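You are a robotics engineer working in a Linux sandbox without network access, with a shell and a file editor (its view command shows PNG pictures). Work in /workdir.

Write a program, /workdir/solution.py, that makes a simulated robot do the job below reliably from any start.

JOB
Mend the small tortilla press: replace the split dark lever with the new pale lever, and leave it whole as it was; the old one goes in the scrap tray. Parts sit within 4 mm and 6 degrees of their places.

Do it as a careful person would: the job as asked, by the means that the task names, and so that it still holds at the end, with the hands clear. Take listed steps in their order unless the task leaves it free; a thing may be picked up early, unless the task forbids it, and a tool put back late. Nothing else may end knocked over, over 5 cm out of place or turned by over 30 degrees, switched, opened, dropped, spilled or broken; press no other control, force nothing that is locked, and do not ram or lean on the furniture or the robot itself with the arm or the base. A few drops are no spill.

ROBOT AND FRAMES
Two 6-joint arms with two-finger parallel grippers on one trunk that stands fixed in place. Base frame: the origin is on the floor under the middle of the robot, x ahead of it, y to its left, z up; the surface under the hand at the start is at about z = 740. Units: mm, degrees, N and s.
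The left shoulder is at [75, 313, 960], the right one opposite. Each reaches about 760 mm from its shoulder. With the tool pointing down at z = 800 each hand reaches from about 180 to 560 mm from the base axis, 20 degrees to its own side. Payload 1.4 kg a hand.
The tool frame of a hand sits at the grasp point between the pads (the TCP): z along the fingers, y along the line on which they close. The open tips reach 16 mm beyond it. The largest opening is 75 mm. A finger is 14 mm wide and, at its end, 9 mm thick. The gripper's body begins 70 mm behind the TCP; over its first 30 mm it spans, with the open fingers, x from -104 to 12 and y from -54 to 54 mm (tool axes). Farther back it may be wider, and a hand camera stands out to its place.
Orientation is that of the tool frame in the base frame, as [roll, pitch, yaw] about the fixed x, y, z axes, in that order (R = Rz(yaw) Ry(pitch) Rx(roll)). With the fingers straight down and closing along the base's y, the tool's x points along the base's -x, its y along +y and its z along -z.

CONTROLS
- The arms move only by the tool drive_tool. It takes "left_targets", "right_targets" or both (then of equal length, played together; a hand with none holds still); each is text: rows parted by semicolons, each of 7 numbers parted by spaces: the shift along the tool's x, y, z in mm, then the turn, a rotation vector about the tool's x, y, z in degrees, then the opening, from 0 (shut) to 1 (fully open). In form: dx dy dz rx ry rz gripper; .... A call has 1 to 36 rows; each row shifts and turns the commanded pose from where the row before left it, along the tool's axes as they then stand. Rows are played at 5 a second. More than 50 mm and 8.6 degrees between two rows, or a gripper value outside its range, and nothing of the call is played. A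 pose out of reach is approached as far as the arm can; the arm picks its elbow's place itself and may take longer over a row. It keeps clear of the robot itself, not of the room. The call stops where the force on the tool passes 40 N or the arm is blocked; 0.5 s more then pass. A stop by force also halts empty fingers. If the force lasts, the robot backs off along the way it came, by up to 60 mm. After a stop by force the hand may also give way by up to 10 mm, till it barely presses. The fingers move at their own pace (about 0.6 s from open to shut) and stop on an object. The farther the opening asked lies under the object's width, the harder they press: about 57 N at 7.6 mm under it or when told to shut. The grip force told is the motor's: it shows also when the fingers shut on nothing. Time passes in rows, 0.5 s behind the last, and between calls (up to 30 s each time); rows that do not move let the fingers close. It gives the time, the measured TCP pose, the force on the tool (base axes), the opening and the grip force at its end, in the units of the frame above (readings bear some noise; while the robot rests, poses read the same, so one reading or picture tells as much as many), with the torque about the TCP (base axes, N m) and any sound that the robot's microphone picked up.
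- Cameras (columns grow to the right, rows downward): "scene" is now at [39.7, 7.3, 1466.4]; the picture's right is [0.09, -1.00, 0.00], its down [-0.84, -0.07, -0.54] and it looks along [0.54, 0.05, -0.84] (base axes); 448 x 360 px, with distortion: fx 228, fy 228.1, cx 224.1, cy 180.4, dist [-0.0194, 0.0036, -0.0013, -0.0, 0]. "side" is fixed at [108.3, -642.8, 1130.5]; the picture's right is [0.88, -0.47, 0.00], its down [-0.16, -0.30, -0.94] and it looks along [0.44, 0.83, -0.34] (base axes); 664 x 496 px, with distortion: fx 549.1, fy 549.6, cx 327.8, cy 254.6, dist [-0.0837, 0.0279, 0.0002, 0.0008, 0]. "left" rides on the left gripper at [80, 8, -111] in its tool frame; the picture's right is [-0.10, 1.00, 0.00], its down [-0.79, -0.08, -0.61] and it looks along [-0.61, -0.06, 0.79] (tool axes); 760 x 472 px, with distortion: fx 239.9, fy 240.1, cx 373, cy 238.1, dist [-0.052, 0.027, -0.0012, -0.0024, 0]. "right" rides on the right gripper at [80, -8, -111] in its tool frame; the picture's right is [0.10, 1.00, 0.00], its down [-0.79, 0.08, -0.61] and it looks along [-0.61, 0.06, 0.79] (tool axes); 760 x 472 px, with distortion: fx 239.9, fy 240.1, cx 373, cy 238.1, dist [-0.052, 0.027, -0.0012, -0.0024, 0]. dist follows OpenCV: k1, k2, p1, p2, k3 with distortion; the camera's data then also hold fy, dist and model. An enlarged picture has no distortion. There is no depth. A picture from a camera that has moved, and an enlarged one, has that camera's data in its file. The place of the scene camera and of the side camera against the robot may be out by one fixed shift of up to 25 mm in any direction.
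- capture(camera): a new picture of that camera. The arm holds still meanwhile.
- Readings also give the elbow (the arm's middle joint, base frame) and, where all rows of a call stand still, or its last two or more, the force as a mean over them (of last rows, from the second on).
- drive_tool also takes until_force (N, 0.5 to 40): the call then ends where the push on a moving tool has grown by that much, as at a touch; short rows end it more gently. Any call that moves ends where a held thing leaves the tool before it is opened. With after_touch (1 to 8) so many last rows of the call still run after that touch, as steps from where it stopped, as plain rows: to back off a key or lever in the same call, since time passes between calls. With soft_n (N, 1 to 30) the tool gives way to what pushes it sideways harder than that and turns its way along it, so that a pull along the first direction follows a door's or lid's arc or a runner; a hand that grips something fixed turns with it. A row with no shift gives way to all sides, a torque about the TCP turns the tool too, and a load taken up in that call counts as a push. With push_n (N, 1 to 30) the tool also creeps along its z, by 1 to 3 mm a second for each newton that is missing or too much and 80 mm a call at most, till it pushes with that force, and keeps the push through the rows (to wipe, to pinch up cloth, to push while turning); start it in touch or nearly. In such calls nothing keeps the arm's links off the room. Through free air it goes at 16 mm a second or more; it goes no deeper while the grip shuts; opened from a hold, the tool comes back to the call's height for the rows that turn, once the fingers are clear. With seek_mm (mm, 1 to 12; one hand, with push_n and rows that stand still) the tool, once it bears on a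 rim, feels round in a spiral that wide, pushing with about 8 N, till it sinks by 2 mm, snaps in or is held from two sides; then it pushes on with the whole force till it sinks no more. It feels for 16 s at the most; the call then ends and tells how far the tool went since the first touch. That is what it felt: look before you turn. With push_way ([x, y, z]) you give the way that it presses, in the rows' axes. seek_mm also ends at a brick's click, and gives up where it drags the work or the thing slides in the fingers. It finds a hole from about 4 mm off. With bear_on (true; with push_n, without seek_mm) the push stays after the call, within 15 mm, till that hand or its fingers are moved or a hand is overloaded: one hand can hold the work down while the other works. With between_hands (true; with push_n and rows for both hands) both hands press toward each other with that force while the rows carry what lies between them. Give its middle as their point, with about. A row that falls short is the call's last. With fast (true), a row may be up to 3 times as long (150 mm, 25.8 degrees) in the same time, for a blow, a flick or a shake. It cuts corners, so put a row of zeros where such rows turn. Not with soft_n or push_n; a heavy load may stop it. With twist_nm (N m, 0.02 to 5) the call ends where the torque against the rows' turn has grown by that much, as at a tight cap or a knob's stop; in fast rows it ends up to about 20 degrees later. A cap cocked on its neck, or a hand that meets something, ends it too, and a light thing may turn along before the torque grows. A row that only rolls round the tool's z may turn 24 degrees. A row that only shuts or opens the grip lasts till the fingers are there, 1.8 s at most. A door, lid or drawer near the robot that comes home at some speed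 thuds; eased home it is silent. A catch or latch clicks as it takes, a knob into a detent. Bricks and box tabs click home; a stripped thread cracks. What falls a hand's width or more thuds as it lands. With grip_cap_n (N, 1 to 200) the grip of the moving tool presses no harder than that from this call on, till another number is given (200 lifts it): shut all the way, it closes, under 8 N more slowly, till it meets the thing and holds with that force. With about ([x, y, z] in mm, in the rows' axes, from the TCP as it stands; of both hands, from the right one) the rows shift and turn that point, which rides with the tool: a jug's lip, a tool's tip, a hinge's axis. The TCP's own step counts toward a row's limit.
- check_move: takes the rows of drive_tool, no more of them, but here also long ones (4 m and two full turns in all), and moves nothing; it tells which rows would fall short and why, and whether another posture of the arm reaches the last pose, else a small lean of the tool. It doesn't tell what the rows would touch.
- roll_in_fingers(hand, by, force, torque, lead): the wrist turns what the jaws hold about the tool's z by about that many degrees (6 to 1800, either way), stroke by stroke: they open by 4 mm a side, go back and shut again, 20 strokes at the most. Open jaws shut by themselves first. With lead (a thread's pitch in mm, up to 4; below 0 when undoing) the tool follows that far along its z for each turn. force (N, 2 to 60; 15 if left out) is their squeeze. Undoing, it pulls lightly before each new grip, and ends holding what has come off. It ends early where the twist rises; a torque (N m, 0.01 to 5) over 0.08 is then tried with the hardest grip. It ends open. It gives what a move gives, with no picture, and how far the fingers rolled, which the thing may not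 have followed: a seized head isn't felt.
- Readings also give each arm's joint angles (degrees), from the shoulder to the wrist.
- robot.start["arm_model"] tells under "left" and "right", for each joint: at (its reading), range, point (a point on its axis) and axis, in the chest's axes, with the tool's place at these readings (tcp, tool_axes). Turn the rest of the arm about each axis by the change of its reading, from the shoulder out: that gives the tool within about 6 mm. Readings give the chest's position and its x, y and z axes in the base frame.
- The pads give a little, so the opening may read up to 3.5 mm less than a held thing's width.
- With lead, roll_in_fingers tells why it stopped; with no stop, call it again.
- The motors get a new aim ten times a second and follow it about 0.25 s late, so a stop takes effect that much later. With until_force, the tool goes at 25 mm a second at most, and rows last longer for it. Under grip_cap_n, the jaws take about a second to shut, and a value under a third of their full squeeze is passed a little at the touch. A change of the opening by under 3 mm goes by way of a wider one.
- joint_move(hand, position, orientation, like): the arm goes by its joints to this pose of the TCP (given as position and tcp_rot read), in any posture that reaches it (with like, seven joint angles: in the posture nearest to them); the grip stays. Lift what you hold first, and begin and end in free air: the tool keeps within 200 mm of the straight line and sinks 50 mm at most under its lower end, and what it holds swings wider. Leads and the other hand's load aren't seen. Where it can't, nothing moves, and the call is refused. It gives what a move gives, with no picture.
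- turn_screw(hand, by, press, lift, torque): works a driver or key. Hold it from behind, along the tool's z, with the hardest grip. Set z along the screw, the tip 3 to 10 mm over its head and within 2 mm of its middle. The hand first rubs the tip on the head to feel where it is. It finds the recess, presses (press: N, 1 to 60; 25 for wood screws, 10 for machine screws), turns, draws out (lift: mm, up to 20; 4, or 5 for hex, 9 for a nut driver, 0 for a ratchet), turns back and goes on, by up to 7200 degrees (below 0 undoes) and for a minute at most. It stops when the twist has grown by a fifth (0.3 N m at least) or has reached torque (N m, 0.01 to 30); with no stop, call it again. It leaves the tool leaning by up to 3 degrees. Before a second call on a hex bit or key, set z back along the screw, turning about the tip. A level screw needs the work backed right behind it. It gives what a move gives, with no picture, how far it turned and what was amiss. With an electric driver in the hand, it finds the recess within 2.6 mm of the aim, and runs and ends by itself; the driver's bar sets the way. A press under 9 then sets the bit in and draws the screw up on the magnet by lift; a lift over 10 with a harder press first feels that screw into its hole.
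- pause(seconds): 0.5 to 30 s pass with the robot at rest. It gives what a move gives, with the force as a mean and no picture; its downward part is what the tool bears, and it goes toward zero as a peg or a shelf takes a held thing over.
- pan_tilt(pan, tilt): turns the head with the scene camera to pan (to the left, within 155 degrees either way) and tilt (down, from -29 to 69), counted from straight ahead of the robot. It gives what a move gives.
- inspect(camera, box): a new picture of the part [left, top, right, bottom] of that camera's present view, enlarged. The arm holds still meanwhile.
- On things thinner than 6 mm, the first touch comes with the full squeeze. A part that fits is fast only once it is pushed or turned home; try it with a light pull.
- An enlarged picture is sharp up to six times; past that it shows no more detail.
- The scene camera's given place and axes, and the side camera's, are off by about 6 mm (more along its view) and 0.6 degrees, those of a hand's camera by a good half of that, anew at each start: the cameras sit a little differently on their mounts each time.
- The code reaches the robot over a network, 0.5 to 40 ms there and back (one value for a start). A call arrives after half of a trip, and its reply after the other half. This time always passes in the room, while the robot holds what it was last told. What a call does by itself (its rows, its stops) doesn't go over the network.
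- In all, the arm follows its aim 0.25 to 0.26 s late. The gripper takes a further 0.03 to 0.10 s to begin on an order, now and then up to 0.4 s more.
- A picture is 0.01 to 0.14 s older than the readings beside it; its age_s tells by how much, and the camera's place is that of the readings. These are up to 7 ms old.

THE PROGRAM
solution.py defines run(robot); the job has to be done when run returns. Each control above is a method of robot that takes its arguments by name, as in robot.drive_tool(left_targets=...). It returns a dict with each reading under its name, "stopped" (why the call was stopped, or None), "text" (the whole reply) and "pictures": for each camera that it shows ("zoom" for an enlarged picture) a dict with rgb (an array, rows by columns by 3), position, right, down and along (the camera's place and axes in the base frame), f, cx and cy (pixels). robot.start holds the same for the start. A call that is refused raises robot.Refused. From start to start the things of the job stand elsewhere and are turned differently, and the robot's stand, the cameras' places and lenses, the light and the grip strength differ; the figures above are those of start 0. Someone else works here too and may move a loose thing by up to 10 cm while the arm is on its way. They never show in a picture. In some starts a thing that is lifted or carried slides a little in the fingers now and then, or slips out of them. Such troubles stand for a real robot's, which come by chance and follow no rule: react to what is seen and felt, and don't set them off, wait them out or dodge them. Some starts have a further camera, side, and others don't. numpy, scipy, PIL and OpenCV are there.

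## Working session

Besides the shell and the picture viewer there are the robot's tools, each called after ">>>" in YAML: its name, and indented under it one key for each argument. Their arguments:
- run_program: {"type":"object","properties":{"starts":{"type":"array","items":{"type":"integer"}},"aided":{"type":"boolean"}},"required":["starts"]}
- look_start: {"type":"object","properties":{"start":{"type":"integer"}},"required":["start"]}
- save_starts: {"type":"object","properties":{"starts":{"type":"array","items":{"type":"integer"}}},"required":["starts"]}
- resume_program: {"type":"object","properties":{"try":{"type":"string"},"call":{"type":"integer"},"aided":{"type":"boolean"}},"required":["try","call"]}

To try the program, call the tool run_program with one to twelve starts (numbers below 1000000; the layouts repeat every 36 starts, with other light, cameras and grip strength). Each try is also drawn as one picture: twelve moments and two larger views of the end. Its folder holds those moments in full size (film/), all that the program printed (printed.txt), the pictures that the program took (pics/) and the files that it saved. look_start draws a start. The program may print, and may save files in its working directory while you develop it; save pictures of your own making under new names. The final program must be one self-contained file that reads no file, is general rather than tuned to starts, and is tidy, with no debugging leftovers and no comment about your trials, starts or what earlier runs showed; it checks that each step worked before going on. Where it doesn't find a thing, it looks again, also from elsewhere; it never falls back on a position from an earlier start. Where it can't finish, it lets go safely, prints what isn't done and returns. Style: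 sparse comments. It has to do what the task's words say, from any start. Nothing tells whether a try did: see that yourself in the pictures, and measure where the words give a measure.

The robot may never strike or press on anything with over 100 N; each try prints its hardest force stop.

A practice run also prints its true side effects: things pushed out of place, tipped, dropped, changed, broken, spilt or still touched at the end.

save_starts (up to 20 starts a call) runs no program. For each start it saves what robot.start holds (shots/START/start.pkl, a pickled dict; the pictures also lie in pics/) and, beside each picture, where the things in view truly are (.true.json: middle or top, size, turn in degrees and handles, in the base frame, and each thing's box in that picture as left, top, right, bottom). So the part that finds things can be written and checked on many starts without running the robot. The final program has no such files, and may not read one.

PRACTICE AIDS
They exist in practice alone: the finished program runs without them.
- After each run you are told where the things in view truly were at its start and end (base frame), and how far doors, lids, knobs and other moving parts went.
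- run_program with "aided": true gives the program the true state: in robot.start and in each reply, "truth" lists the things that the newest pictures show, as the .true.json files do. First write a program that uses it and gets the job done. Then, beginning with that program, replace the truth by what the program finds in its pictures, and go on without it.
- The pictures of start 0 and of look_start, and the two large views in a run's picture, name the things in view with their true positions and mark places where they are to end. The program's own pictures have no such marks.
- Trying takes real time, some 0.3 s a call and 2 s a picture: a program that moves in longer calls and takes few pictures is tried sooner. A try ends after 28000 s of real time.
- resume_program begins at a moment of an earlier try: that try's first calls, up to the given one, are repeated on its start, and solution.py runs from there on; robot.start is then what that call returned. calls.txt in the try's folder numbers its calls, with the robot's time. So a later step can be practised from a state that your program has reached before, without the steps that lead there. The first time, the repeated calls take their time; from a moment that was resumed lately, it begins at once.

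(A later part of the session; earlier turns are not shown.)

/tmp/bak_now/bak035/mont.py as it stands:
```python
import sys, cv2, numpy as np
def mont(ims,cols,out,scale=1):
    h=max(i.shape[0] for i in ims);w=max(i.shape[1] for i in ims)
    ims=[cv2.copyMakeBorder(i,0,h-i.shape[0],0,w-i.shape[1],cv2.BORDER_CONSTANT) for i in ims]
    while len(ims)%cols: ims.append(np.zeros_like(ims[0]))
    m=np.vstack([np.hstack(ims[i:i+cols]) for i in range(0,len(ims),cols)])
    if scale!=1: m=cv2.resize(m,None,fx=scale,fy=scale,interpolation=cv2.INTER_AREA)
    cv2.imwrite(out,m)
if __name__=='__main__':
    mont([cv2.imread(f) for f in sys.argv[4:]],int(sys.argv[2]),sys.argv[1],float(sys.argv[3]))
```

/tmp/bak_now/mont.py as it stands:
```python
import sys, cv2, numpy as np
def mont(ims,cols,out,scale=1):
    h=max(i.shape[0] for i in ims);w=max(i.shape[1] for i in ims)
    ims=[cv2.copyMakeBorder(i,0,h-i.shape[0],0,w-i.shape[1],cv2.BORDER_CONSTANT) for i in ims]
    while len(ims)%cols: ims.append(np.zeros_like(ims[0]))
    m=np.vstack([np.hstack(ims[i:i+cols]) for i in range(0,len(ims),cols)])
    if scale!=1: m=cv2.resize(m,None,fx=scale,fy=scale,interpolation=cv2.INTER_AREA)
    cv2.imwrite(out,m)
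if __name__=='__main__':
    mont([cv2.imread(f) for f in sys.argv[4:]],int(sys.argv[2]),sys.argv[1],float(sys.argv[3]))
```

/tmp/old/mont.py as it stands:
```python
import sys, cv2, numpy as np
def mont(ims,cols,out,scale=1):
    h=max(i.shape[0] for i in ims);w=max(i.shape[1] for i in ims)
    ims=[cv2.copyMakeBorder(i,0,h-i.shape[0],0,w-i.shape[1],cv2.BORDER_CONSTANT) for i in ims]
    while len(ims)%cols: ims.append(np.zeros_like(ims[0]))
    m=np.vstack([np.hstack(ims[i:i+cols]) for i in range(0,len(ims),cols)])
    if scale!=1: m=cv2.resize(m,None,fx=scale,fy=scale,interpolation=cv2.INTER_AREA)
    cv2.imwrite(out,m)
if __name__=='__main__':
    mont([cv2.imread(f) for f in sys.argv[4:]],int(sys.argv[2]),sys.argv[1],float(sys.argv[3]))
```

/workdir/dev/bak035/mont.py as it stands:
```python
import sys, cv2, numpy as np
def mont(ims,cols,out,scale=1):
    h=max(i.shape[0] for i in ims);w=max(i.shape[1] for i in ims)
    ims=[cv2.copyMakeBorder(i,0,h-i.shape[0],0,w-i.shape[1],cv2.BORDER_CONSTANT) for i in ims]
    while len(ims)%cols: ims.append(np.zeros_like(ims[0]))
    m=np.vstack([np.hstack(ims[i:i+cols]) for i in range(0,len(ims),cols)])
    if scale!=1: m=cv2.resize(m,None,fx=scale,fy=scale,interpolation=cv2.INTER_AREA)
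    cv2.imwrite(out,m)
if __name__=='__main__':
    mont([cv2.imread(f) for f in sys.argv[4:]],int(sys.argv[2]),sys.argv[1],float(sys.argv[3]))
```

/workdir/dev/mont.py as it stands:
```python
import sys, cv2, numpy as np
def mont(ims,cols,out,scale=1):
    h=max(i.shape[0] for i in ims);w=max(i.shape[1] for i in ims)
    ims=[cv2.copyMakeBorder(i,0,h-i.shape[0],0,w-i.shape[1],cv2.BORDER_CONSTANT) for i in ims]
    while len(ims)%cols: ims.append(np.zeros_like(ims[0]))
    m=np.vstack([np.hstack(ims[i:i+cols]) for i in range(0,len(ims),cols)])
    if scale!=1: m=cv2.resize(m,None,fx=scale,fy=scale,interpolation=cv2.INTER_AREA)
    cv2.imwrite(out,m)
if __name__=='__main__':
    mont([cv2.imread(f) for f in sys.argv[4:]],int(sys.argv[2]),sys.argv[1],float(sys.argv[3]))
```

```bash
cd /workdir/dev; cat job.py
```

```text
from plan import *


# ---------------------------------------------------------------- the job

KNOB_GRIPS = np.array([grip((0, -58 - 1.5 * i, 7 + 1.6 * i), 90, 45 - 5 * i) for i in range(4)])
KNOB = np.array([0.0, -45.5, 0.0])
LID_GRIP = grip((112, -112, -36), 90, 40)
CHEEK_HOLE = np.array([0.0, -24.0, 0.0])
DRAWN = 56.2
CLEAR = 54.3
LOOSE = 57.9
HOME = 2.5
TRAY_CORNERS = np.array([[x, y, 35] for x in (-180, 180) for y in (-40, 40)])
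FIRST_SIGHT = [(grid((60, 4), (60, 4), 0, 0, 0, (9, 3)), 5), (grid((6, 3), (9, 3), (8, 4), (6, 3), (6, 3), 0), 5),
               (grid((8, 2), (8, 2), 0, 0, 0, 0), 2)]


def resting_pin(out, droop=0.0):
    """The pin's pose on the press when it is left that far out and sags in its hole."""
    sag = np.interp(out, [0, 25, 45, 54, 60], [0, 1.5, 4, 6.2, 8]) + droop
    return about(X, sag, CHEEK_HOLE) @ frame(-Y * out - CHEEK_HOLE)


HANGING_PINS = np.array([resting_pin(59 + droop / 5, droop) for droop in range(3, 31, 3)])


class Job:
    def __init__(self, robot):
        self.left, self.right = self.arms = Arm(robot, "left"), Arm(robot, "right")
        self.left.other, self.right.other = self.right, self.left
        self.room = Room(robot)
        self.calibrated, self.pulled, self.checked = set(), False, False

    # ---- getting about

    def travel(self, arm, goal):
        arm.swing(route(self.room, arm, goal))

    def rise(self, arm, up):
        arm.glide(vantage(self.room, arm, arm.pose, 0, up), step=7)

    def let_go(self, arm):
        if arm.opening < arm.width:
            arm.fingers(min(arm.width + 10, OPEN))
        arm.fingers(gape(self.room, arm.pose))
        self.rise(arm, 40)

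    def park(self, arm):
        side = 1 if arm is self.left else -1
        rest = grip((250, side * 480, 980), side * 43, 20)
        if arm.miss(rest) > 50:
            self.travel(arm, rest)

    # ---- seeing

    def glance(self):
        """A view from a hand held high over the table, from another place after each setback."""
        tries = self.room.setbacks
        arm = self.arms[tries % 2]
        spot = BASE[arm.hand] * [0, 0.2, 1] + [300 + tries % 3 * 90, 0, 50]
        self.travel(arm, vantage(self.room, arm, grip(spot, 0, 20), 0, 20))
        view = arm.look()
        self.park(arm)
        return view

    def survey(self):
        for arm in self.arms:
            self.park(arm)
        before = self.room.at.get("press")
        self.room.survey(self.glance)
        if before is not None and norm((self.room.at["press"] - before)[:3, 3]) > 25:
            self.calibrated.clear()
        for arm in (self.right, self.left):
            if arm not in self.calibrated:
                self.calibrate(arm)

    def calibrate(self, arm):
        """Matches the arm's readings to the room by a look at the press."""
        room = self.room
        self.park(arm.other)
        arm.bias, arm.shift = np.zeros(6), np.zeros(3)
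        middle = apply(room.at["press"], [110, 0, 0])
        for swerve, back in np.roll([(0, 70), (-30, 90), (30, 50)], room.setbacks, 0):
            spot = grip(middle, heading(middle - BASE[arm.hand]) + swerve, 12)
            reachable = [b for b in range(back, 300, 15) if arm.leeway(frame(Z * 80 + b * inward(arm, spot)) @ spot) > 15]
            self.travel(arm, frame(Z * 80 + reachable[0] * inward(arm, spot)) @ spot)
            arm.relax()
            arm.learn_mount()
            view = arm.look()
            fits = []
            for tilt in grid(0, 0, 0, (5, 5), (5, 5), 0)[[4, 1, 3, 5, 7]]:
                T = nudge(room.at["press"], PRESS.middle, tilt)
                for offsets, count in FIRST_SIGHT:
                    T, share = locate(view, "press", T, offsets, [20, 20, 20, 5, 5, 5], {"old": T, "pin": T}, count)
                fits.append((T, share))
                if share > 0.72:
                    break
            T, share = max(fits, key=lambda fit: fit[1])
            if share > 0.62:
                arm.learn_pose(room.at["press"] @ inv(T) @ arm.pose)
                self.calibrated.add(arm)
                arm.origin = (arm.pose - arm.read)[:3, 3]
                room.at["robot"] = frame(np.mean([known.origin for known in self.calibrated], 0))
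                return
        raise Trouble(f"the {arm.hand} hand doesn't see the press")

    def in_sight(self, arm):
        return {**self.room.things(), **({arm.load: arm.pose @ arm.hold} if arm.load else {})}

    def see_load(self, arm, view):
        """Measures how the lever lies in the fingers. Tells whether the picture showed it."""
        if not 22 < arm.width < 32:
            raise Trouble(f"the {WORDS[arm.load]} has left the fingers")
        tool, fits = inv(arm.hold), []
        for sunk in (0, 15):
            fits.append(locate(view, arm.load, arm.pose @ arm.hold @ frame(-Z * sunk), grid((30, 2), 0, (4, 4), 0, (12, 3), 0),
                               [15, 1, 3, 1, 8, 1], self.room.things(), centre=tool[:3, 3]))
            T, share = max(fits, key=lambda fit: fit[1])
            if share > 0.72:
                break
        slid = (inv(T) @ arm.pose - tool)[0, 3]
        if share > 0.5:
            arm.hold = inv(arm.pose) @ T @ frame(X * slid * (not shows_end(tool) and abs(slid) < 11))
        return share > 0.5

    def see(self, arm, name, view=None):
        """Finds a thing again from the hand. Tells how far off it was."""
        room, view = self.room, view or arm.look()
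        if arm.load:
            self.see_load(arm, view)
        before = room.at[name]
        tilt = 2 if name == "press" else 6 if apply(before, LEVER_SPINE)[:, 2].max() > HEIGHT[name] + 12 else 1
        offsets = grid((72, 3) if BODIES[name] is LEVER else (24, 2), (15, 3), (14 if name == "tray" else 7, 7), 0, 0, (3, 1.5))
        T, share = locate(view, name, before, offsets, [12, 12, 8, tilt, tilt, 3], self.in_sight(arm), 3)
        likeness = share + colour_match(view, name, T[None])[0]
        if share < 0.5 or likeness < (0.78 if share > 0.56 else 1.2) or share < 0.75 and not room.ends_agree(view, name, T):
            room.refuted.append((name, before))
            if room.times_refuted(name, before) > 1:
                self.calibrated.discard(arm)
            raise Trouble(f"the {WORDS[name]} isn't where it was")
        if name == "press":
            flat = about(Z, heading(T[:, 0]), (*T[:2, 3], HEIGHT[name]))
            arm.learn_pose(flat @ inv(T) @ arm.pose)
            view.pose, T = arm.pose @ arm.mount, flat
        room.move(name, T)
        marks = [ORIGIN, X * 100]
        return np.linalg.norm(apply(T, marks) - apply(before, marks), axis=1).max()

    def see_pin(self, view):
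        room = self.room
        for guess in (resting_pin(self.pin_out()), HANGING_PINS[6]):
            T, share = locate(view, "pin", room.at["press"] @ guess, grid(0, (63, 1.5), 0, 0, 0, 0), [0.7, 8, 0.3, 1, 0, 3],
                              room.things(), centre=apply(inv(guess), CHEEK_HOLE))
            if share > 0.38 and view.odds_at("pin", apply(T, KNOB + grid((7, 7), (7, 7), 0, 0, 0, 0)[:, :3])).mean() > 0.45:
                room.at["pin"] = T
                room.at["pin"] = room.at["press"] @ resting_pin(self.pin_out())
                return
        raise Trouble("the pin isn't to be seen in its hole")

    def see_knob(self, view):
        """A pin at the very end of its hole hangs low, which shows only from the front."""
        room = self.room
        if self.pin_out() > 45:
            poses = np.array([room.at["pin"], *room.at["press"] @ HANGING_PINS])
            room.at["pin"] = sweep(view, "pin", poses[0], poses, room.things(), 1)[0]

    def see_slot(self, arm, view):
        """Measures the press and the lever in its slot."""
        room = self.room
        moved = self.see(arm, "press", view)
        for name in filter(room.in_slot, ("old", "new")):
            T, share = locate(view, name, room.at[name], grid((14, 1), 0, 0, 0, 0, (4, 2)), [5, 1.5, 1, 0.5, 1, 1.5],
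                              room.things(), centre=ORIGIN)
            if share < 0.45:
                del room.at[name]
                raise Trouble(f"the {WORDS[name]} isn't between the cheeks")
            room.at[name] = T
        return moved

    # ---- the press

    def too_far(self):
        room = self.room
        return room.in_slot("old") and room.at["press"][0, 3] > 500 and seating_costs(room, self.left, "old").min() > 4.5

    def pull_closer(self):
        """Slides the press a little toward the robot by the grip of its lid."""
        arm, room = self.left, self.room
        self.park(arm.other)
        arm.opening = AJAR
        self.travel(arm, frame(Z * 40) @ room.at["press"] @ LID_GRIP)
        arm.relax()
        if self.see(arm, "press") > 15:
            return
        arm.glide(room.at["press"] @ LID_GRIP, step=6)
        arm.settle(room.at["press"] @ LID_GRIP, 1.5)
        arm.fingers(0, grip_cap_n=200)
        if not 22 < arm.width < 30:
            raise Trouble("the fingers missed the lid's grip")
        self.pulled, held = True, inv(arm.pose) @ room.at["press"]
        goal = frame(-33 * room.at["press"][:3, 1]) @ arm.pose
        arm.glide(goal, step=3)
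        arm.settle(goal, 4, 3)
        room.move("press", arm.pose @ held)
        self.let_go(arm)
        self.see(arm, "press")

    # ---- the pin

    def pin_out(self):
        return apply(inv(self.room.on_press("pin")), CHEEK_HOLE)[1] - CHEEK_HOLE[1]

    def check_pivot(self):
        """Measures from above how far the pin is out and where the lever lies between the cheeks."""
        arm, room = self.left, self.room
        self.park(arm.other)
        arm.opening = AJAR
        for _ in range(3):
            out = self.pin_out()
            above = pivot_viewpoint(room, arm, out)
            if arm.miss(above) > 12:
                self.travel(arm, above)
                arm.relax()
            view = arm.look()
            moved = self.see_slot(arm, view)
            self.see_pin(view)
            if moved < 20 and abs(self.pin_out() - out) < 4:
                break
        if room.in_slot("new"):
            room.on_side = self.pin_out() > 24 and hole_on_top(view, room.at["new"])
        self.checked = True

    def at_knob(self):
        return self.room.at["press"] @ frame(apply(self.room.on_press("pin"), KNOB) - KNOB)

    def grasp_knob(self):
        arm, room = self.left, self.room
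        tools = np.array([self.at_knob(), *room.at["press"] @ frame([ORIGIN, -Y * DRAWN])])[:, None] @ KNOB_GRIPS
        room_left = np.minimum(arm.leeway(tools), clearance(room, arm, tools, arm.balls(), ("press", "pin", "old", "new")))
        sight = past_trunk(arm, tools[0], apply(room.at["press"], [[0, 0, -50], [0, 0, -90]])).sum(1)
        hold = KNOB_GRIPS[room.varied(np.minimum(room_left.min(0), 14) + 3 * sight, 0.5).argmax()]
        self.travel(arm, frame(Z * 30) @ self.at_knob() @ hold)
        arm.relax()
        view = arm.look()
        if self.see(arm, "press", view) > 15:
            raise Trouble("the press was moved")
        self.see_knob(view)
        arm.glide(self.at_knob() @ hold, step=6)
        for _ in range(3):
            for _ in range(3):
                arm.settle(self.at_knob() @ hold)
                self.see(arm, "press")
                if arm.miss(self.at_knob() @ hold) < 1.7:
                    break
            arm.fingers(0, grip_cap_n=22)
            if 20 < arm.width < 26:
                return hold
            hold = frame((0, -1.5, 1.5) if arm.width > 26 else (0, 2, -1.5)) @ hold
            arm.fingers(AJAR)
        raise Trouble("the fingers missed the pin's knob")

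    def slide_pin(self, stops):
        """Takes the knob and moves it along the hole, stop by stop. Where the tip catches, it is aimed a little aside."""
        arm, room = self.left, self.room
        self.checked = False
        hold = self.grasp_knob()
        level = frame(KNOB, (inv(room.on_press("pin")) @ hold)[:3, :3])
        knob = apply(inv(arm.pose) @ room.at["pin"], KNOB) * [1, 0, 1]
        aims = [ORIGIN, 2.5 * X, -2.5 * X, 2 * Z, -2 * Z]

        def move(out, within, tries):
            goal = room.at["press"] @ nudge(frame(), CHEEK_HOLE, np.r_[0, 0, -0.3, aims[0]]) @ frame(-Y * out) @ level @ frame(-knob)
            arm.glide(goal, step=2.5)
            arm.settle(goal, within, tries)
            room.at["pin"] = room.at["press"] @ resting_pin((KNOB - apply(inv(room.at["press"]) @ arm.pose, knob))[1])
            if self.dragged(arm):
                raise Trouble("the pin takes the press along")
            return arm.miss(goal) < 5

        for out in stops:
            while not (move(out, 0.7, 12) if out == DRAWN else move(out, 1.5, 3)):
                del aims[0]
                if not aims or out > self.pin_out():
                    raise Trouble("the pin sticks")
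                move(min(self.pin_out() + 3, DRAWN), 1.5, 3)
        self.let_go(arm)

    def dragged(self, arm):
        press = self.room.at["press"]
        T, share = locate(arm.look(), "press", press, grid((6, 2), (20, 2), 0, 0, 0, (4, 2)), [4, 8, 3, 1, 1, 3],
                          self.room.things())
        return share > 0.7 and norm(T[:3, 3] - press[:3, 3]) > 5

    def draw_pin(self):
        self.slide_pin([out for out in (14, 34) if out > self.pin_out() + 5] + [DRAWN])

    def drive_pin(self):
        """Pushes the pin into the far cheek and then, with a fresh grip on the knob, home."""
        out = self.pin_out()
        self.slide_pin([min(out, DRAWN - 1)] + [stop for stop in ((42, 30, 20, 12) if out > 24 else (10, -2)) if stop < out - 4])

    # ---- the levers

    def lever_seated(self):
        room = self.room
        return room.in_slot("new") and not room.on_side and abs(room.on_press("new")[0, 3]) < (1.3 if self.pin_out() > 24 else 3)

    def see_lever(self, arm, name):
        return self.see_slot(arm, arm.look()) if self.room.in_slot(name) else self.see(arm, name)

    def reach(self, arm, name, hold, shut=False):
        """Brings the fingers to a pose at a lever or the tray, by sight. Tells whether it lay where it was thought to."""
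        room = self.room
        self.park(arm.other)
        arm.opening = 0 if shut else gape(room, room.at[name] @ hold)
        marks = apply(room.at[name], TRAY_CORNERS if name == "tray" else LEVER_ENDS)
        self.travel(arm, viewpoint(room, arm, room.at[name] @ hold, marks))
        arm.relax()
        if self.see_lever(arm, name) > 30:
            return False
        arm.opening = 0 if shut else gape(room, room.at[name] @ hold)
        self.travel(arm, frame(Z * 32) @ room.at[name] @ hold)
        arm.relax()
        from_above = room.at[name]
        if self.see_lever(arm, name) > 15:
            return False
        if not shows_end(hold):
            room.at[name] = room.at[name] @ frame(X * (inv(room.at[name]) @ from_above)[0, 3])
        goal = room.at[name] @ hold
        room.balked.append(goal[:3, 3])
        arm.settle(frame(Z * 30) @ goal, max(arm.opening - 28, 8) / 4, 5)
        arm.glide(goal, step=7)
        if arm.miss(goal) < 13:
            arm.settle(goal, 0.9 if room.in_slot(name) else 1.5)
        if arm.miss(goal) > 7:
            raise Trouble(f"the hand doesn't get to the {WORDS[name]}")
        return True

    def grasp(self, arm, name, hold):
        room = self.room
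        if not self.reach(arm, name, hold):
            return False
        arm.fingers(0, grip_cap_n=200)
        if not 21 < arm.width < 30:
            raise Trouble(f"the fingers missed the {WORDS[name]}")
        room.balked.pop()
        seen = inv(room.at.pop(name)) @ arm.pose
        arm.load = name
        arm.hold = inv(grip(seen[:3, 3] * [1, 0, 1], 180 * (hold[0, 0] > 0), np.degrees(np.arccos(-seen[2, 2]))))
        return True

    def release(self, arm):
        room, name = self.room, arm.load
        room.at[name], arm.load = arm.pose @ arm.hold, None
        if room.in_slot(name):
            room.at[name] = room.at["press"] @ frame(room.on_press(name)[:3, 3] * [1, 0.5, 0])
            self.checked = False
        self.let_go(arm)

    def lift(self, arm):
        """Lifts the lever till its end is clear of the cheeks. One that stays behind or sinks in the fingers is put back."""
        press = self.room.at["press"]
        if LID_HANDLE.distance(apply(inv(press) @ arm.pose @ arm.hold, LEVER_SPINE) + Z * 40).min() < 18:
            arm.glide(frame(Z * 3 - 38 * press[:3, 1]) @ arm.pose, step=4)
        low, hold = arm.pose, arm.hold
        arm.glide(frame(Z * 40) @ low, step=5)
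        if arm.miss(frame(Z * 40) @ low) > 10:
            arm.settle(frame(Z * 40) @ low, 7, 4)
        seen = self.see_load(arm, arm.look())
        sunk = max((inv(arm.hold) - inv(hold))[2, 3], 0)
        if not seen or sunk > 10 or (arm.pose @ arm.hold - low @ hold)[2, 3] < 22:
            name, arm.hold = arm.load, hold @ frame(-Z * sunk)
            arm.glide(frame(Z * sunk) @ low, step=5)
            self.release(arm)
            raise Trouble(f"the {WORDS[name]} doesn't come up")

    def lay(self, arm, place):
        self.travel(arm, frame(Z * 40) @ place @ inv(arm.hold))
        self.see_load(arm, arm.look())
        goal = frame(Z * 1.5) @ place @ inv(arm.hold)
        arm.glide(frame(Z * 30) @ goal, goal, step=7)
        arm.settle(goal, 2.5, 3)
        name = arm.load
        self.release(arm)
        self.room.at[name] = place

    def set_down(self, arm):
        room = self.room
        places, cramped = free_places(room, arm.load)
        tools = places @ inv(arm.hold)
        gap = clearance(room, arm, tools, gripper_balls(SNUG), ("table",))
        cost = (cramped + np.maximum(16 - gap, 0) + np.maximum(20 - arm.leeway(tools), 0) + tools[:, 0, 3] / 30
                + np.abs(np.nan_to_num(arm.joints_for(tools)) - arm.q).max(1) / 30)
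        self.lay(arm, places[cost.argmin()])

    def hand_over(self, giver, place):
        """Turns a lever upright: the other hand takes it in the air by its other two faces and lays it down."""
        room, name, taker = self.room, giver.load, giver.other
        self.travel(giver, leaned(giver, place) @ inv(giver.hold))
        giver.relax()
        self.see_load(giver, giver.look())
        room.at[name] = giver.pose @ giver.hold @ inv(leaned(giver, place)) @ leaned(taker, place)
        apart = (np.abs(GRIPS[:, 0, 3] - inv(giver.hold)[0, 3]) > 75) & ~ONLY_DRAGS
        hold = GRIPS[np.where(apart, meeting_costs(room, taker, place[None])[0], np.inf).argmin()]
        taker.opening = AJAR + 10
        self.travel(taker, room.at[name] @ hold @ BACKED)
        taker.relax()
        with suppress(Trouble):
            self.see(taker, name)
        goal = room.at.pop(name) @ hold
        taker.glide(goal, step=6)
        taker.settle(goal, 2, 4)
        taker.fingers(0, grip_cap_n=200)
        empty = taker
        if 22 < taker.width < 32:
            taker.load, taker.hold, giver.load, empty, room.on_side = name, inv(hold), None, giver, False
        empty.fingers(AJAR)
        empty.glide(empty.pose @ BACKED, step=6)
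        self.park(empty)
        if room.on_side:
            raise Trouble(f"the {taker.hand} hand missed the {WORDS[name]}")
        self.set_down(taker)

    def drag(self, arm, place):
        goal = frame(Z * 2) @ place @ inv(arm.hold)
        arm.glide(frame(Z * 3) @ arm.pose, goal, step=4)
        self.release(arm)

    def shove(self, arm, name, start, end):
        """Pushes a lever that can't be taken, or the tray that it lies against, with the shut fingers."""
        if self.reach(arm, name, start, shut=True):
            begun, goal = arm.pose, self.room.at[name] @ end
            arm.glide(goal, step=4)
            arm.glide(frame(Z * 4 + 8 * unit((begun - goal)[:3, 3])) @ arm.pose, step=4)
            self.rise(arm, 50)
            raise Trouble(f"the {WORDS[name]} had to be shoved aside")

    def scrap(self, arm, place):
        room = self.room
        within = inv(room.at["tray"]) @ place
        for _ in range(3):
            self.travel(arm, viewpoint(room, arm, room.at["tray"] @ within @ inv(arm.hold), apply(room.at["tray"], TRAY_CORNERS)))
            if self.see(arm, "tray") < 25:
                break
        self.lay(arm, room.at["tray"] @ within)

    def bring(self, arm, place, within):
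        """Brings the held lever to a pose on the press, by sight."""
        room = self.room
        for _ in range(4):
            arm.settle(room.at["press"] @ place @ inv(arm.hold), 0.8 * min(within), 8)
            moved = self.see(arm, "press")
            off = np.abs(inv(room.at["press"]) @ arm.pose @ arm.hold - place)[:3, 3]
            if moved > 7 or off.max() > 14:
                raise Trouble("something is in the lever's way")
            if (off < within).all():
                break

    def seat(self, arm):
        """Slides the lever in between the cheeks: askew, one corner first, then across and straight."""
        room = self.room

        def tool(place):
            return room.at["press"] @ place @ inv(arm.hold)

        side = max(open_sides(room), key=lambda s: arm.leeway(tool(slot_mouth(s))))
        for _ in range(3):
            self.travel(arm, vantage(room, arm, tool(slot_mouth(side)), 25, 50))
            arm.relax()
            if self.see(arm, "press") < 15:
                break
        arm.glide(tool(frame((6, 0, 25)) @ slot_mouth(side)), tool(slot_mouth(side)), step=5)
        for deeper in (-1, -5, 2.5):
            self.bring(arm, slot_mouth(side), [2, 2, 3])
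            corner_in = tool(at_slot(17 + deeper, -4 * side, 3, 16 * side))
            arm.glide(corner_in, step=3)
            arm.settle(corner_in, 1.2, 4)
            arm.glide(*(tool(at_slot(x + deeper, y * side, 3, yaw * side))
                        for x, y, yaw in ((17, 3.5, 16), (12, 3, 9), (4, 1.5, 5))), step=1.5)
            self.see(arm, "press")
            x, y, _ = apply(inv(room.at["press"]) @ arm.pose @ arm.hold, -16 * X)
            if x < 12.5 + min(deeper, 0) and abs(y) < 2.6:
                break
            arm.glide(tool(slot_mouth(side)), step=4)
        else:
            raise Trouble("the lever doesn't go between the cheeks")
        arm.glide(tool(at_slot(-5, 0, 2)), tool(frame(Z)), step=3)
        self.bring(arm, frame(Z), [0.8, 1.8, 2.5])
        self.release(arm)

    def align(self):
        """Slides the lever along the slot till its hole is in line with the pin."""
        room = self.room
        shift = frame(-room.at["press"][:3, 0] * room.on_press("new")[0, 3])
        costs = np.array([grip_costs(room, arm, "new", room.at["new"][None])[0] for arm in self.arms])
        a, g = np.unravel_index(costs.argmin(), costs.shape)
        arm = self.arms[a]
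        if self.grasp(arm, "new", GRIPS[g]):
            arm.relax()
            goal = shift @ arm.pose
            arm.glide(goal, step=2)
            arm.settle(goal, 0.6)
            self.release(arm)

    def move_lever(self, name):
        arm, hold, place, kind = plan_move(self.room, self.arms, name)
        if kind in ("shove", "make room"):
            return self.shove(arm, name if kind == "shove" else "tray", hold, place)
        if not self.grasp(arm, name, hold):
            return
        if kind == "drag":
            return self.drag(arm, place)
        self.lift(arm)
        if kind == "relay":
            self.lay(arm, place)
        elif kind == "turn":
            self.hand_over(arm, place)
        elif kind == "scrap":
            self.scrap(arm, place)
        else:
            self.seat(arm)

    # ---- the whole

    def left_to_do(self):
        states = {"the dark lever isn't seen in the scrap tray": self.room.in_tray("old"),
                  "the pale lever isn't seen in its place": self.checked and self.lever_seated(),
                  "the pin isn't seen to be home": self.checked and self.pin_out() <= HOME}
        return [words for words, done in states.items() if not done]

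    def step(self):
        room = self.room
        if not self.pulled and self.too_far():
            self.pull_closer()
        elif not self.checked:
            self.check_pivot()
        elif self.lever_seated() and (room.in_tray("old") or room.lost):
            self.drive_pin()
        elif not CLEAR < self.pin_out() < LOOSE and not self.lever_seated():
            self.draw_pin()
        elif room.in_slot("new") and not room.on_side and not self.lever_seated():
            self.align()
        else:
            scrapped, room.fallen = room.in_tray("old") and not room.fallen, False
            self.move_lever("new" if scrapped or room.lost else "old")

    def recover(self):
        """Empties the hands without dropping anything."""
        for arm in sorted(self.arms, key=lambda arm: arm.load is not None):
            with suppress(Trouble):
                arm.relax()
            if arm.load and not 22 < arm.width < 32:
                self.room.fallen, arm.load = arm.load == "old", None
            if arm.load:
                self.park(arm.other)
                self.rise(arm, 50)
                self.set_down(arm)
            elif arm.opening == 0 or arm.pose[2, 3] < HEIGHT["press"] + 60:
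                self.let_go(arm)

    def work(self):
        """Steps on till a fresh look shows the job done. After a setback it looks at everything anew."""
        room, unsure = self.room, True
        for _ in range(80):
            try:
                if unsure:
                    self.recover()
                    self.survey()
                    if not self.left_to_do():
                        return print("Done: the pale lever is pinned in the press and the dark one lies in the scrap tray.")
                self.step()
                unsure = not self.left_to_do()
                if room.lost and len(self.left_to_do()) == 1:
                    break
            except (Trouble, room.robot.Refused) as trouble:
                print(f"Setback: {trouble}.")
                room.setbacks, unsure, self.checked = room.setbacks + 1, True, False
                if room.setbacks == 12 and not (room.in_slot("old") or room.in_tray("old")):
                    print("The dark lever is given up; mending the press all the same.")
                    room.lost = True
                    room.at.pop("old", None)
                if room.setbacks > (16 if room.lost else 11):
                    break
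        for action in (self.recover, self.recover, self.survey):
            with suppress(Trouble, room.robot.Refused):
                action()
        print("Not done:", "; ".join(self.left_to_do()) + ".")


def run(robot):
    Job(robot).work()
```

```bash
cd /workdir/dev; cat pv.py; python pv.py 3 0.62 073 478 79,82,95,98,106,126,131,134,142; cat ../runs/073_start478/printed.txt | head -30
```

```text
import sys,glob,cv2,numpy as np
from mont import mont
d=glob.glob('/workdir/runs/%03d_start%s'%(int(sys.argv[3]),sys.argv[4]))[0]
ims=[]
for n in sys.argv[5].split(','):
    f=glob.glob(d+'/pics/%03d_*.png'%int(n))[0]
    im=cv2.resize(cv2.imread(f),(760,472));cv2.putText(im,f.split('/')[-1][:-4],(5,30),0,1,(0,255,0),2);ims.append(im)
mont(ims,int(sys.argv[1]),'/tmp/m.png',float(sys.argv[2]))
Setback: the dark lever doesn't come up.
Setback: the right arm fell short: stopped in row 10 (right hand): the held thing left the tool; the commanded pose is now the measured one.
Setback: the dark lever isn't to be seen.
Setback: the dark lever isn't to be seen.
Setback: the dark lever isn't to be seen.
Setback: the dark lever isn't to be seen.
Setback: the dark lever isn't to be seen.
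Setback: the dark lever isn't to be seen.
Setback: the dark lever isn't where it was.
Setback: the dark lever isn't where it was.
Setback: the dark lever isn't to be seen.
Setback: the dark lever isn't to be seen.
The dark lever is given up; mending the press all the same.
Not done: the dark lever isn't seen in the scrap tray.
```

View /tmp/m.png

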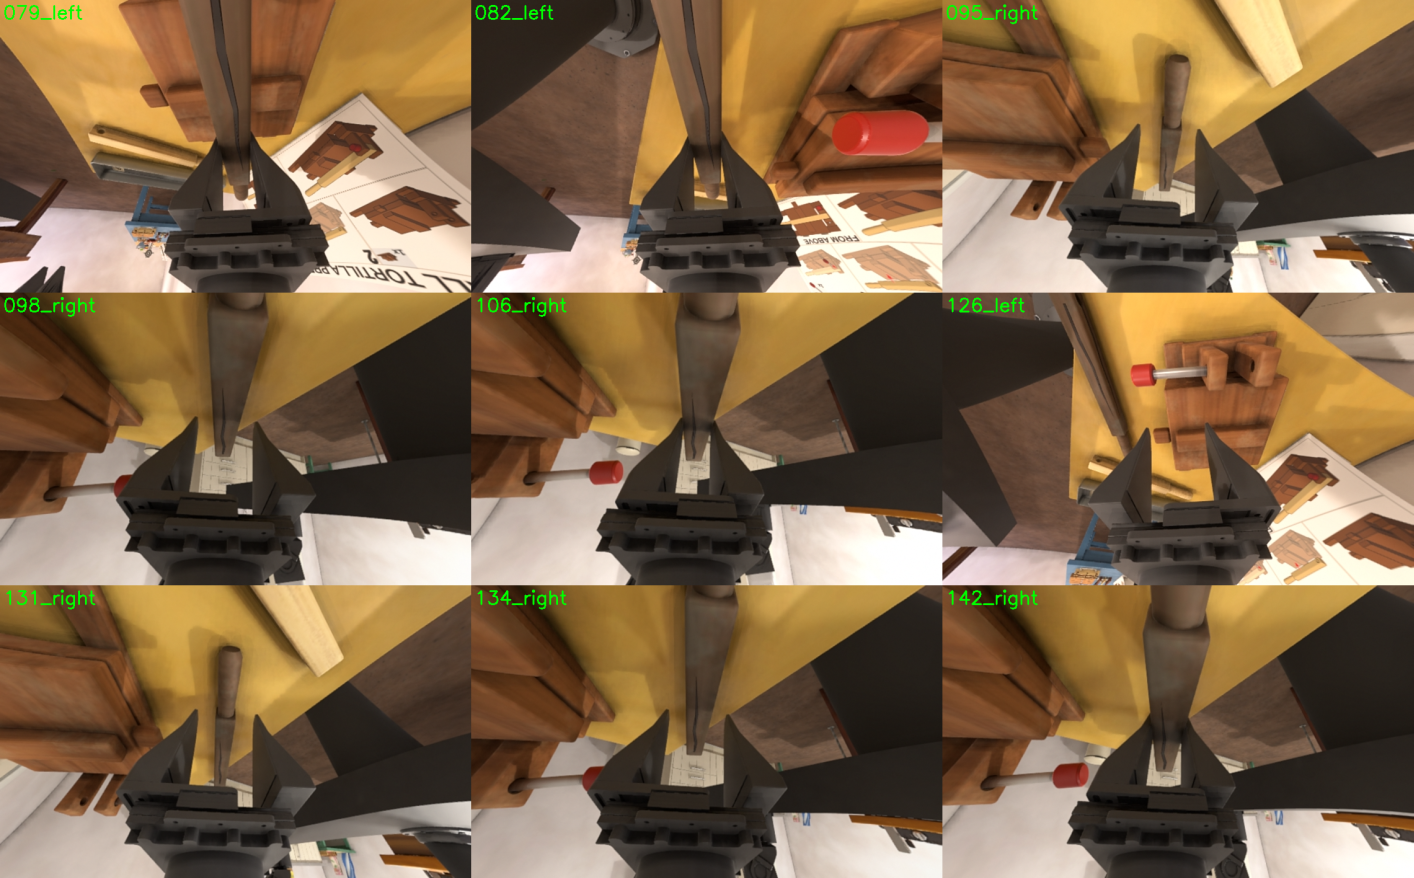

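```bash
cd /workdir/dev; cat plan.py
```

```text
from room import *


# ---------------------------------------------------------------- planning

def lever_grips():
    """Tool poses in the lever's frame, and what each costs."""
    poses, costs = [], []
    for x in (5, 62, 80, 120, 160, 190, 262):
        for toward in (0, 180):
            for pitch in (0, 10, 17, 24, 30, 35, 40, 45) if 60 < x < 170 else (0, 15, 30):
                T = grip((x, 0, 8), toward, pitch)
                if LEVER.distance(apply(T, [84, 0, -117])) > 29:
                    poses.append(T)
                    costs.append(abs(x - BALANCE) / 50 + abs(pitch - 20) / 40 + max(pitch - 30, 0) / 8)
    return np.array(poses), np.array(costs)


def shoves(body, pushes):
    """Where the shut fingers begin and end each push, and where it leaves the thing, all in the thing's frame."""
    found = []
    for (spot, stroke, place), pitch, toward in product(pushes, (0, 20, 40), range(0, 360, 30)):
        start = grip(spot, toward, pitch) @ frame(-Z * 11)
        if body.gap(start, gripper_balls(0)) > 3:
            found.append((start, frame(stroke) @ start, place))
    return np.array(found)


def lever_pushes():
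    spots = [(x, 0, turn(Z * slant) @ X * np.sign(BALANCE - x)) for x in (-16, 287) for slant in (-25, 0, 25)]
    spots += [(x, -13 * side, Y * side) for x in (0, 45, 225, 272) for side in (-1, 1)]
    for (x, y, way), far, up in product(spots, (40, 75), (-1, 9)):
        other_end = X * (287 if x < BALANCE else -16)
        place = about(Z, np.degrees(far * way[1] / (x - other_end[0])), other_end + X * far * way[0]) @ frame(-other_end)
        yield [x, y, up] - 16 * np.round(way), far * way + 7 * np.round(way), place


GRIPS, GRIP_COST = lever_grips()
SHOVES = {LEVER: shoves(LEVER, lever_pushes()),
          TRAY: shoves(TRAY, [((0, 35 * side, 23), Y * 35 * side, frame(Y * 24 * side)) for side in (-1, 1)])}
BETWEEN_PADS = np.array([[0, 0, -6, SNUG / 2]])
ONLY_DRAGS = np.abs(GRIPS[:, 0, 3] - BALANCE) > 60
SEATING_COST = np.where(GRIPS[:, 0, 3] > 70, 7, 0.8 * (GRIPS[:, 0, 0] > 0))
BACKED = frame(-Z * 55)
ACROSS_PRESS = np.array([about(Z, yaw, (x, y, z)) @ frame(-X * BALANCE)
                         for x, z in ((245, -70), (171, -18)) for yaw in (-90, 90) for y in range(-45, 46, 15)])


def shows_end(hold):
    """Whether this grip has the lever's end below the camera, so that a picture tells its place lengthwise."""
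    return hold[0, 0] < 0 and hold[0, 3] < 85


def clearance(room, arm, poses, balls, without=()):
    return np.minimum(room.clearance(poses, balls, without), arm.trunk_gap(poses))


def gape(room, T):
    """The widest opening for which the fingers have room at T."""
    widths = np.linspace(AJAR, SNUG, 5)
    gaps = np.array([room.clearance(T, gripper_balls(width), ("old", "new", "pin", "table")) for width in widths])
    return widths[np.argmax(gaps >= min(6, gaps[-1] - 0.5))]


def tightness(room, arm, name, tools, width):
    """How awkward it is to come down to each tool pose at the lever; infinite where it can't be done."""
    leeway = np.minimum(arm.leeway(tools), arm.leeway(frame(Z * 40) @ tools) + 4)
    gap = np.zeros(leeway.shape)
    gap[leeway > 3] = clearance(room, arm, tools[leeway > 3], gripper_balls(width), (name, "table"))
    cost = (np.maximum(22 - leeway, 0) ** 2 / 60 + np.maximum(16 - gap, 0) ** 2 / 100
            + 2 * np.maximum(7 - leeway, 0) + np.maximum(5 - gap, 0))
    return np.where((leeway > 3) & (gap > -1), cost, np.inf)


def grip_costs(room, arm, name, places):
    tools = places[:, None] @ GRIPS
    alone = room.clearance(tools, BETWEEN_PADS, (name, "table")) > 0
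    return np.where(alone, GRIP_COST + tightness(room, arm, name, tools, SNUG), np.inf)


def outlook(room, arms, name, pushed, place):
    """What a grip on the lever would cost once it, or the tray beside it, is shoved to that place."""
    if pushed == "tray":
        allowed = norm((place - room.tray_home)[:3, 3]) < 36
    else:
        now, then = room.clearance(np.array([room.at[name], place]), LEVER_BALLS, (name, "table"))
        allowed = then > min(now, 0) - 4 and room.inside_table(apply(place, LEVER_SPINE[[4, 8]])).min() > 30
    if not allowed:
        return np.inf
    later = copy(room)
    later.at = {**room.at, pushed: place}
    return np.min([grip_costs(later, arm, name, later.at[name][None]) + 4 * ONLY_DRAGS for arm in arms])


def best_shove(room, arms, name, pushed):
    """The cost, arm, start and end of the shove that best opens up a grip on the lever."""
    options = SHOVES[BODIES[pushed]]
    starts, ends, places = np.moveaxis(room.at[pushed] @ options, 1, 0)
    places, which = np.unique(places, axis=0, return_inverse=True)
    after = np.array([outlook(room, arms, name, pushed, place) for place in places])[which.ravel()]
    path = np.array([frame(Z * 30) @ starts, *np.linspace(starts, ends, 9)])
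    effort = np.array([tightness(room, arm, pushed, path, 0).max(0) for arm in arms])
    cost = room.varied(effort + after + room.balking(starts) + 4, 0.25)
    a, s = np.unravel_index(cost.argmin(), cost.shape)
    return cost[a, s], arms[a], *options[s, :2]


def free_places(room, name):
    """Places on the table, or across the press's runners or lid, where the lever could be laid, and how cramped each is."""
    spots = REGION[::3, ::4].reshape(-1, 3) + Z * 14
    spots = spots[(room.inside_table(spots) > 30) & (room.clearance(frame(spots), np.zeros((1, 4)), (name, "table")) > 26)]
    flat = (about(Z, np.arange(0, 360, 10.0), spots[:, None]) @ frame(-X * BALANCE)).reshape(-1, 4, 4)
    flat, raised = flat[room.inside_table(spread(flat, LEVER_SPINE[[2, 10]])).min(1) > 16], room.at["press"] @ ACROSS_PRESS
    places = np.concatenate([flat, raised])
    column = np.vstack([LEVER_BALLS + [0, 0, up, -1] for up in (0, 42, 84)])
    gap = np.r_[room.clearance(flat, column, (name, "table")), room.clearance(raised, column, (name, "table", "press")).clip(max=30)]
    support = room.inside_table(spread(places, LEVER_SPINE[[2, 10]])).min(1)
    brink = np.maximum(75 - room.inside_table(spread(places, [X * BALANCE])[:, 0]), 0)
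    cramped = np.maximum(45 - gap, 0) ** 2 / 250 + np.maximum(45 - support, 0) ** 2 / 300 + brink / 10
    return places[gap > 12], cramped[gap > 12]


def at_slot(x, y, z, yaw=0.0):
    """The lever's pose on the press, by the middle of its square end."""
    return about(Z, yaw, (x, y, z)) @ frame(X * 16)


def slot_mouth(side):
    return at_slot(29, -4 * side, 3, 16 * side)


def open_sides(room):
    """The sides to which the lever's handle has room to swing on its way into the slot."""
    mouths = room.at["press"] @ [slot_mouth(-1), slot_mouth(1)]
    gaps = room.clearance(mouths, LEVER_BALLS, ("press", "pin", "old", "new", "table"))
    return np.array([-1, 1])[gaps >= min(20, gaps.max())]


def seating_costs(room, arm, name):
    costs = grip_costs(room, arm, name, room.at["press"] @ [frame(), *map(slot_mouth, open_sides(room))])
    return np.maximum(costs[:1], costs[1:].min(0)) + SEATING_COST


def leaned(arm, places):
    """Poses of a lever that lies between the hands, rolled by 45 degrees toward that hand."""
    return places @ about(X, -45 * np.sign(BASE[arm.hand][1] * places[..., 0, 0]))


def meeting_costs(room, arm, places):
    backed = arm.leeway(leaned(arm, places)[:, None] @ GRIPS @ BACKED)
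    return grip_costs(room, arm, "new", leaned(arm, places)) + np.maximum(15 - backed, 0)


def destination(room, arms, name):
    """Where the lever may end, and what each arm's grips cost there."""
    if name == "old":
        goals = room.at["tray"] @ about(Z, [0, 180], Z * 18) @ frame(-LEVER.middle)
        costs = [grip_costs(room, arm, name, goals) for arm in arms]
    elif room.on_side:
        spots = grid((60, 30), (80, 40), (30, 30), 0, 0, (30, 15)) + [400, 0, 920, 0, 0, 0]
        goals = room.at["robot"] @ about(Z, spots[:, 5] + [[0], [180]], spots[:, :3]).reshape(-1, 4, 4) @ frame(-X * BALANCE)
        goals = goals[room.clearance(goals, LEVER_BALLS, (name,)) > 40]
        overhang = np.maximum(-room.inside_table(spread(goals, LEVER_SPINE)).min(1, keepdims=True), 0)
        own = np.array([meeting_costs(room, arm, goals) for arm in arms]) + overhang / 30
        costs = own + np.stack([own[::-1, :, (np.abs(GRIPS[:, 0, 3] - x) > 90) & ~ONLY_DRAGS].min(2, initial=np.inf)
                                for x in GRIPS[:, 0, 3]], 2)
    else:
        goals, costs = room.at["press"][None], [seating_costs(room, arm, name) for arm in arms]
    return goals, np.where(ONLY_DRAGS, np.inf, costs)


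def plan_move(room, arms, name):
    """The arm, grip and place for the lever's next move: to a goal, or to where a new grip can take it on."""
    take = np.array([grip_costs(room, arm, name, room.at[name][None]) for arm in arms]) + room.balking(room.at[name] @ GRIPS)
    goals, give = destination(room, arms, name)
    cost, places = take + give, goals
    if cost.min() > 5:
        stops, cramped = free_places(room, name)
        there = np.array([grip_costs(room, arm, name, stops) for arm in arms])
        onward = (there + give.min(1, keepdims=True)).min((0, 2))
        regrip = there[..., ~ONLY_DRAGS].min((0, 2))
        freed = np.minimum(onward, regrip + give.min() + 4)
        way = np.linalg.norm(spread(stops, LEVER_SPINE) - apply(room.at[name], LEVER_SPINE), axis=2).mean(1)
        helps = (way < 70) & (stops[:, 2, 3] < HEIGHT[name] + 1) & (regrip < take[..., ~ONLY_DRAGS].min() - 1)
        later = np.where(ONLY_DRAGS, np.where(helps, freed + 4, np.inf)[:, None], onward[:, None])
        cost = np.concatenate([cost, take + there + later + (cramped + way / 300 + 2)[:, None]], 1)
        places = np.concatenate([goals, stops])
    easiest_grip = np.where(np.isfinite(cost) | ~ONLY_DRAGS, take, np.inf).min()
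    if easiest_grip > 8 and not room.in_slot(name):
        pushes = {"shove": best_shove(room, arms, name, name), "make room": best_shove(room, arms, name, "tray")}
        kind = min(pushes, key=lambda kind: pushes[kind][0])
        if pushes[kind][0] < easiest_grip:
            return *pushes[kind][1:], kind
    if not np.isfinite(cost.min()):
        raise Trouble(f"no way found to move the {WORDS[name]}")
    a, p, g = np.unravel_index(room.varied(cost, 0.25).argmin(), cost.shape)
    last = "scrap" if name == "old" else "turn" if room.on_side else "seat"
    return arms[a], GRIPS[g], places[p], last if p < len(goals) else "drag" if ONLY_DRAGS[g] else "relay"


def inward(arm, T):
    return unit((BASE[arm.hand] - T[:3, 3]) * [1, 1, 0])


def vantage(room, arm, T, back, up):
    """The reachable, clear pose nearest to T drawn back toward its camera's side and raised."""
    changes = grid((60, 20), (60, 20), (45, 15), 0, 0, 0)[:, :3]
    changes = changes[(changes[:, 1] >= 0) & (changes[:, 2] >= -0.35 * up)]
    poses = frame((changes + [back, 0, up]) @ [unit(T[:3, 0] * [1, 1, 0]), inward(arm, T), Z]) @ T
    cost = (np.linalg.norm(changes * [1, 1.5, 1], axis=1) + 30 * np.maximum(6 - arm.leeway(poses), 0)
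            + 20 * np.maximum(12 - clearance(room, arm, poses, arm.balls()), 0))
    return poses[cost.argmin()]


def past_trunk(arm, poses, marks):
    """For each pose of the hand and each mark, whether the robot's own trunk leaves the camera's view free."""
    eyes = (poses @ arm.mount)[:, None, :3, 3]
    rays, ledge = marks - eyes, ROBOT_EDGE + arm.origin - eyes
    return (ledge[..., 0] < -10) | (ledge[..., 0] * rays[..., 2] > ledge[..., 2] * (rays[..., 0] - 15))


def blur(arm, poses, marks):
    """For each pose of the hand and each mark, how far off and how flat the camera sees it."""
    cameras = poses @ arm.mount
    rays = marks - cameras[:, None, :3, 3]
    right, down = np.moveaxis(unit(rays @ cameras[:, :3, :3])[..., :2], -1, 0)
    seen = (np.abs(right) < 0.72) & (down > -0.55) & (down < np.where(np.abs(right) > 0.5, 0.1, -0.12))
    return np.where(seen & past_trunk(arm, poses, marks), (rays ** 2).sum(2) / np.maximum(-rays[..., 2], 1), 1200)


def easiest(room, arm, poses, cost):
    return poses[np.argmin(room.varied(cost, 12) + 40 * np.maximum(8 - arm.leeway(poses), 0)
                           + 30 * np.maximum(16 - clearance(room, arm, poses, arm.balls()), 0))]


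def viewpoint(room, arm, T, marks):
    """A pose above T from which the hand's camera looks steeply down on one of the marks."""
    changes = grid((160, 40), (80, 40), (35, 35), 0, (15, 15), (60, 30))
    way = unit(T[:3, 0] * [1, 1, 0])
    places = T[:3, 3] + (changes[:, :3] + Z * 90) @ [way, np.cross(Z, way), Z]
    poses = about(Z, changes[:, 5], places) @ frame(ORIGIN, T[:3, :3]) @ about(Y, changes[:, 4])
    return easiest(room, arm, poses, 0.25 * blur(arm, poses, marks).min(1) + 0.7 * np.abs(changes[:, 3:]).sum(1)
                   + 0.5 * np.linalg.norm(places - T[:3, 3], axis=1))


def pivot_viewpoint(room, arm, out):
    """A pose from which the hand's camera looks down on the lever's end and on the pin, that far out."""
    changes = grid((60, 20), (20, 20), (20, 20), (15, 15), (30, 15), (75, 15))
    cameras = changes[:, :3] + [-45, -25 - 0.6 * out, 173]
    poses = (room.at["press"] @ about(Z, changes[:, 5], cameras) @ grip(ORIGIN, 0)
             @ frame(ORIGIN, turn(changes[:, 3:] * [1, 1, 0])) @ frame(-arm.mount[:3, 3]))
    marks = apply(room.at["press"], [[-16, 0, 14], [0, -50 - out, 0]])
    return easiest(room, arm, poses, blur(arm, poses, marks).max(1) / 3 + np.abs(changes) @ [0.6, 1, 0.8, 1.5, 1, 0.4])


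def route(room, arm, goal):
    """Joint positions to pass so that the gripper and its load keep clear of things, and the load over the table."""
    def detours(T):
        q = arm.joints_for(frame([up * Z + back * inward(arm, T) for up in (0, 30, 70, 120) for back in backs]) @ T)
        return q[((q > LOW + 1) & (q < HIGH - 1)).all(1)]

    end, backs = arm.joints_for(goal), (-45, 0, 50, 120) if arm.load else (0, 50, 120)
    if np.isnan(end).any():
        raise Trouble(f"a place is out of the {arm.hand} hand's reach")
    ways = np.array([[arm.q, a, b, end] for a in [arm.q, *detours(arm.pose)] for b in [end, *detours(goal)]])
    samples = np.concatenate([np.linspace(ways[:, i], ways[:, i + 1], n, axis=1) for i, n in enumerate((6, 22, 6))], 1)
    poses = arm.pose_at(samples)
    gaps = clearance(room, arm, poses, arm.balls())
    risk = np.maximum(28 - gaps, 0) ** 2 / 40 + 100 * (gaps < 2)
    if arm.load:
        risk += np.maximum(65 - room.inside_table(poses[..., :3, 3]), 0) ** 2 / 500
    best = (np.abs(np.diff(samples, axis=1) * JOINT_PACE).max(2) * (1 + risk[:, 1:])).sum(1).argmin()
    if gaps[best].min() < min(2, gaps[best, 0] - 1, gaps[best, -1] - 1):
        raise Trouble(f"no clear way for the {arm.hand} hand")
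    return ways[best, 1:]
```

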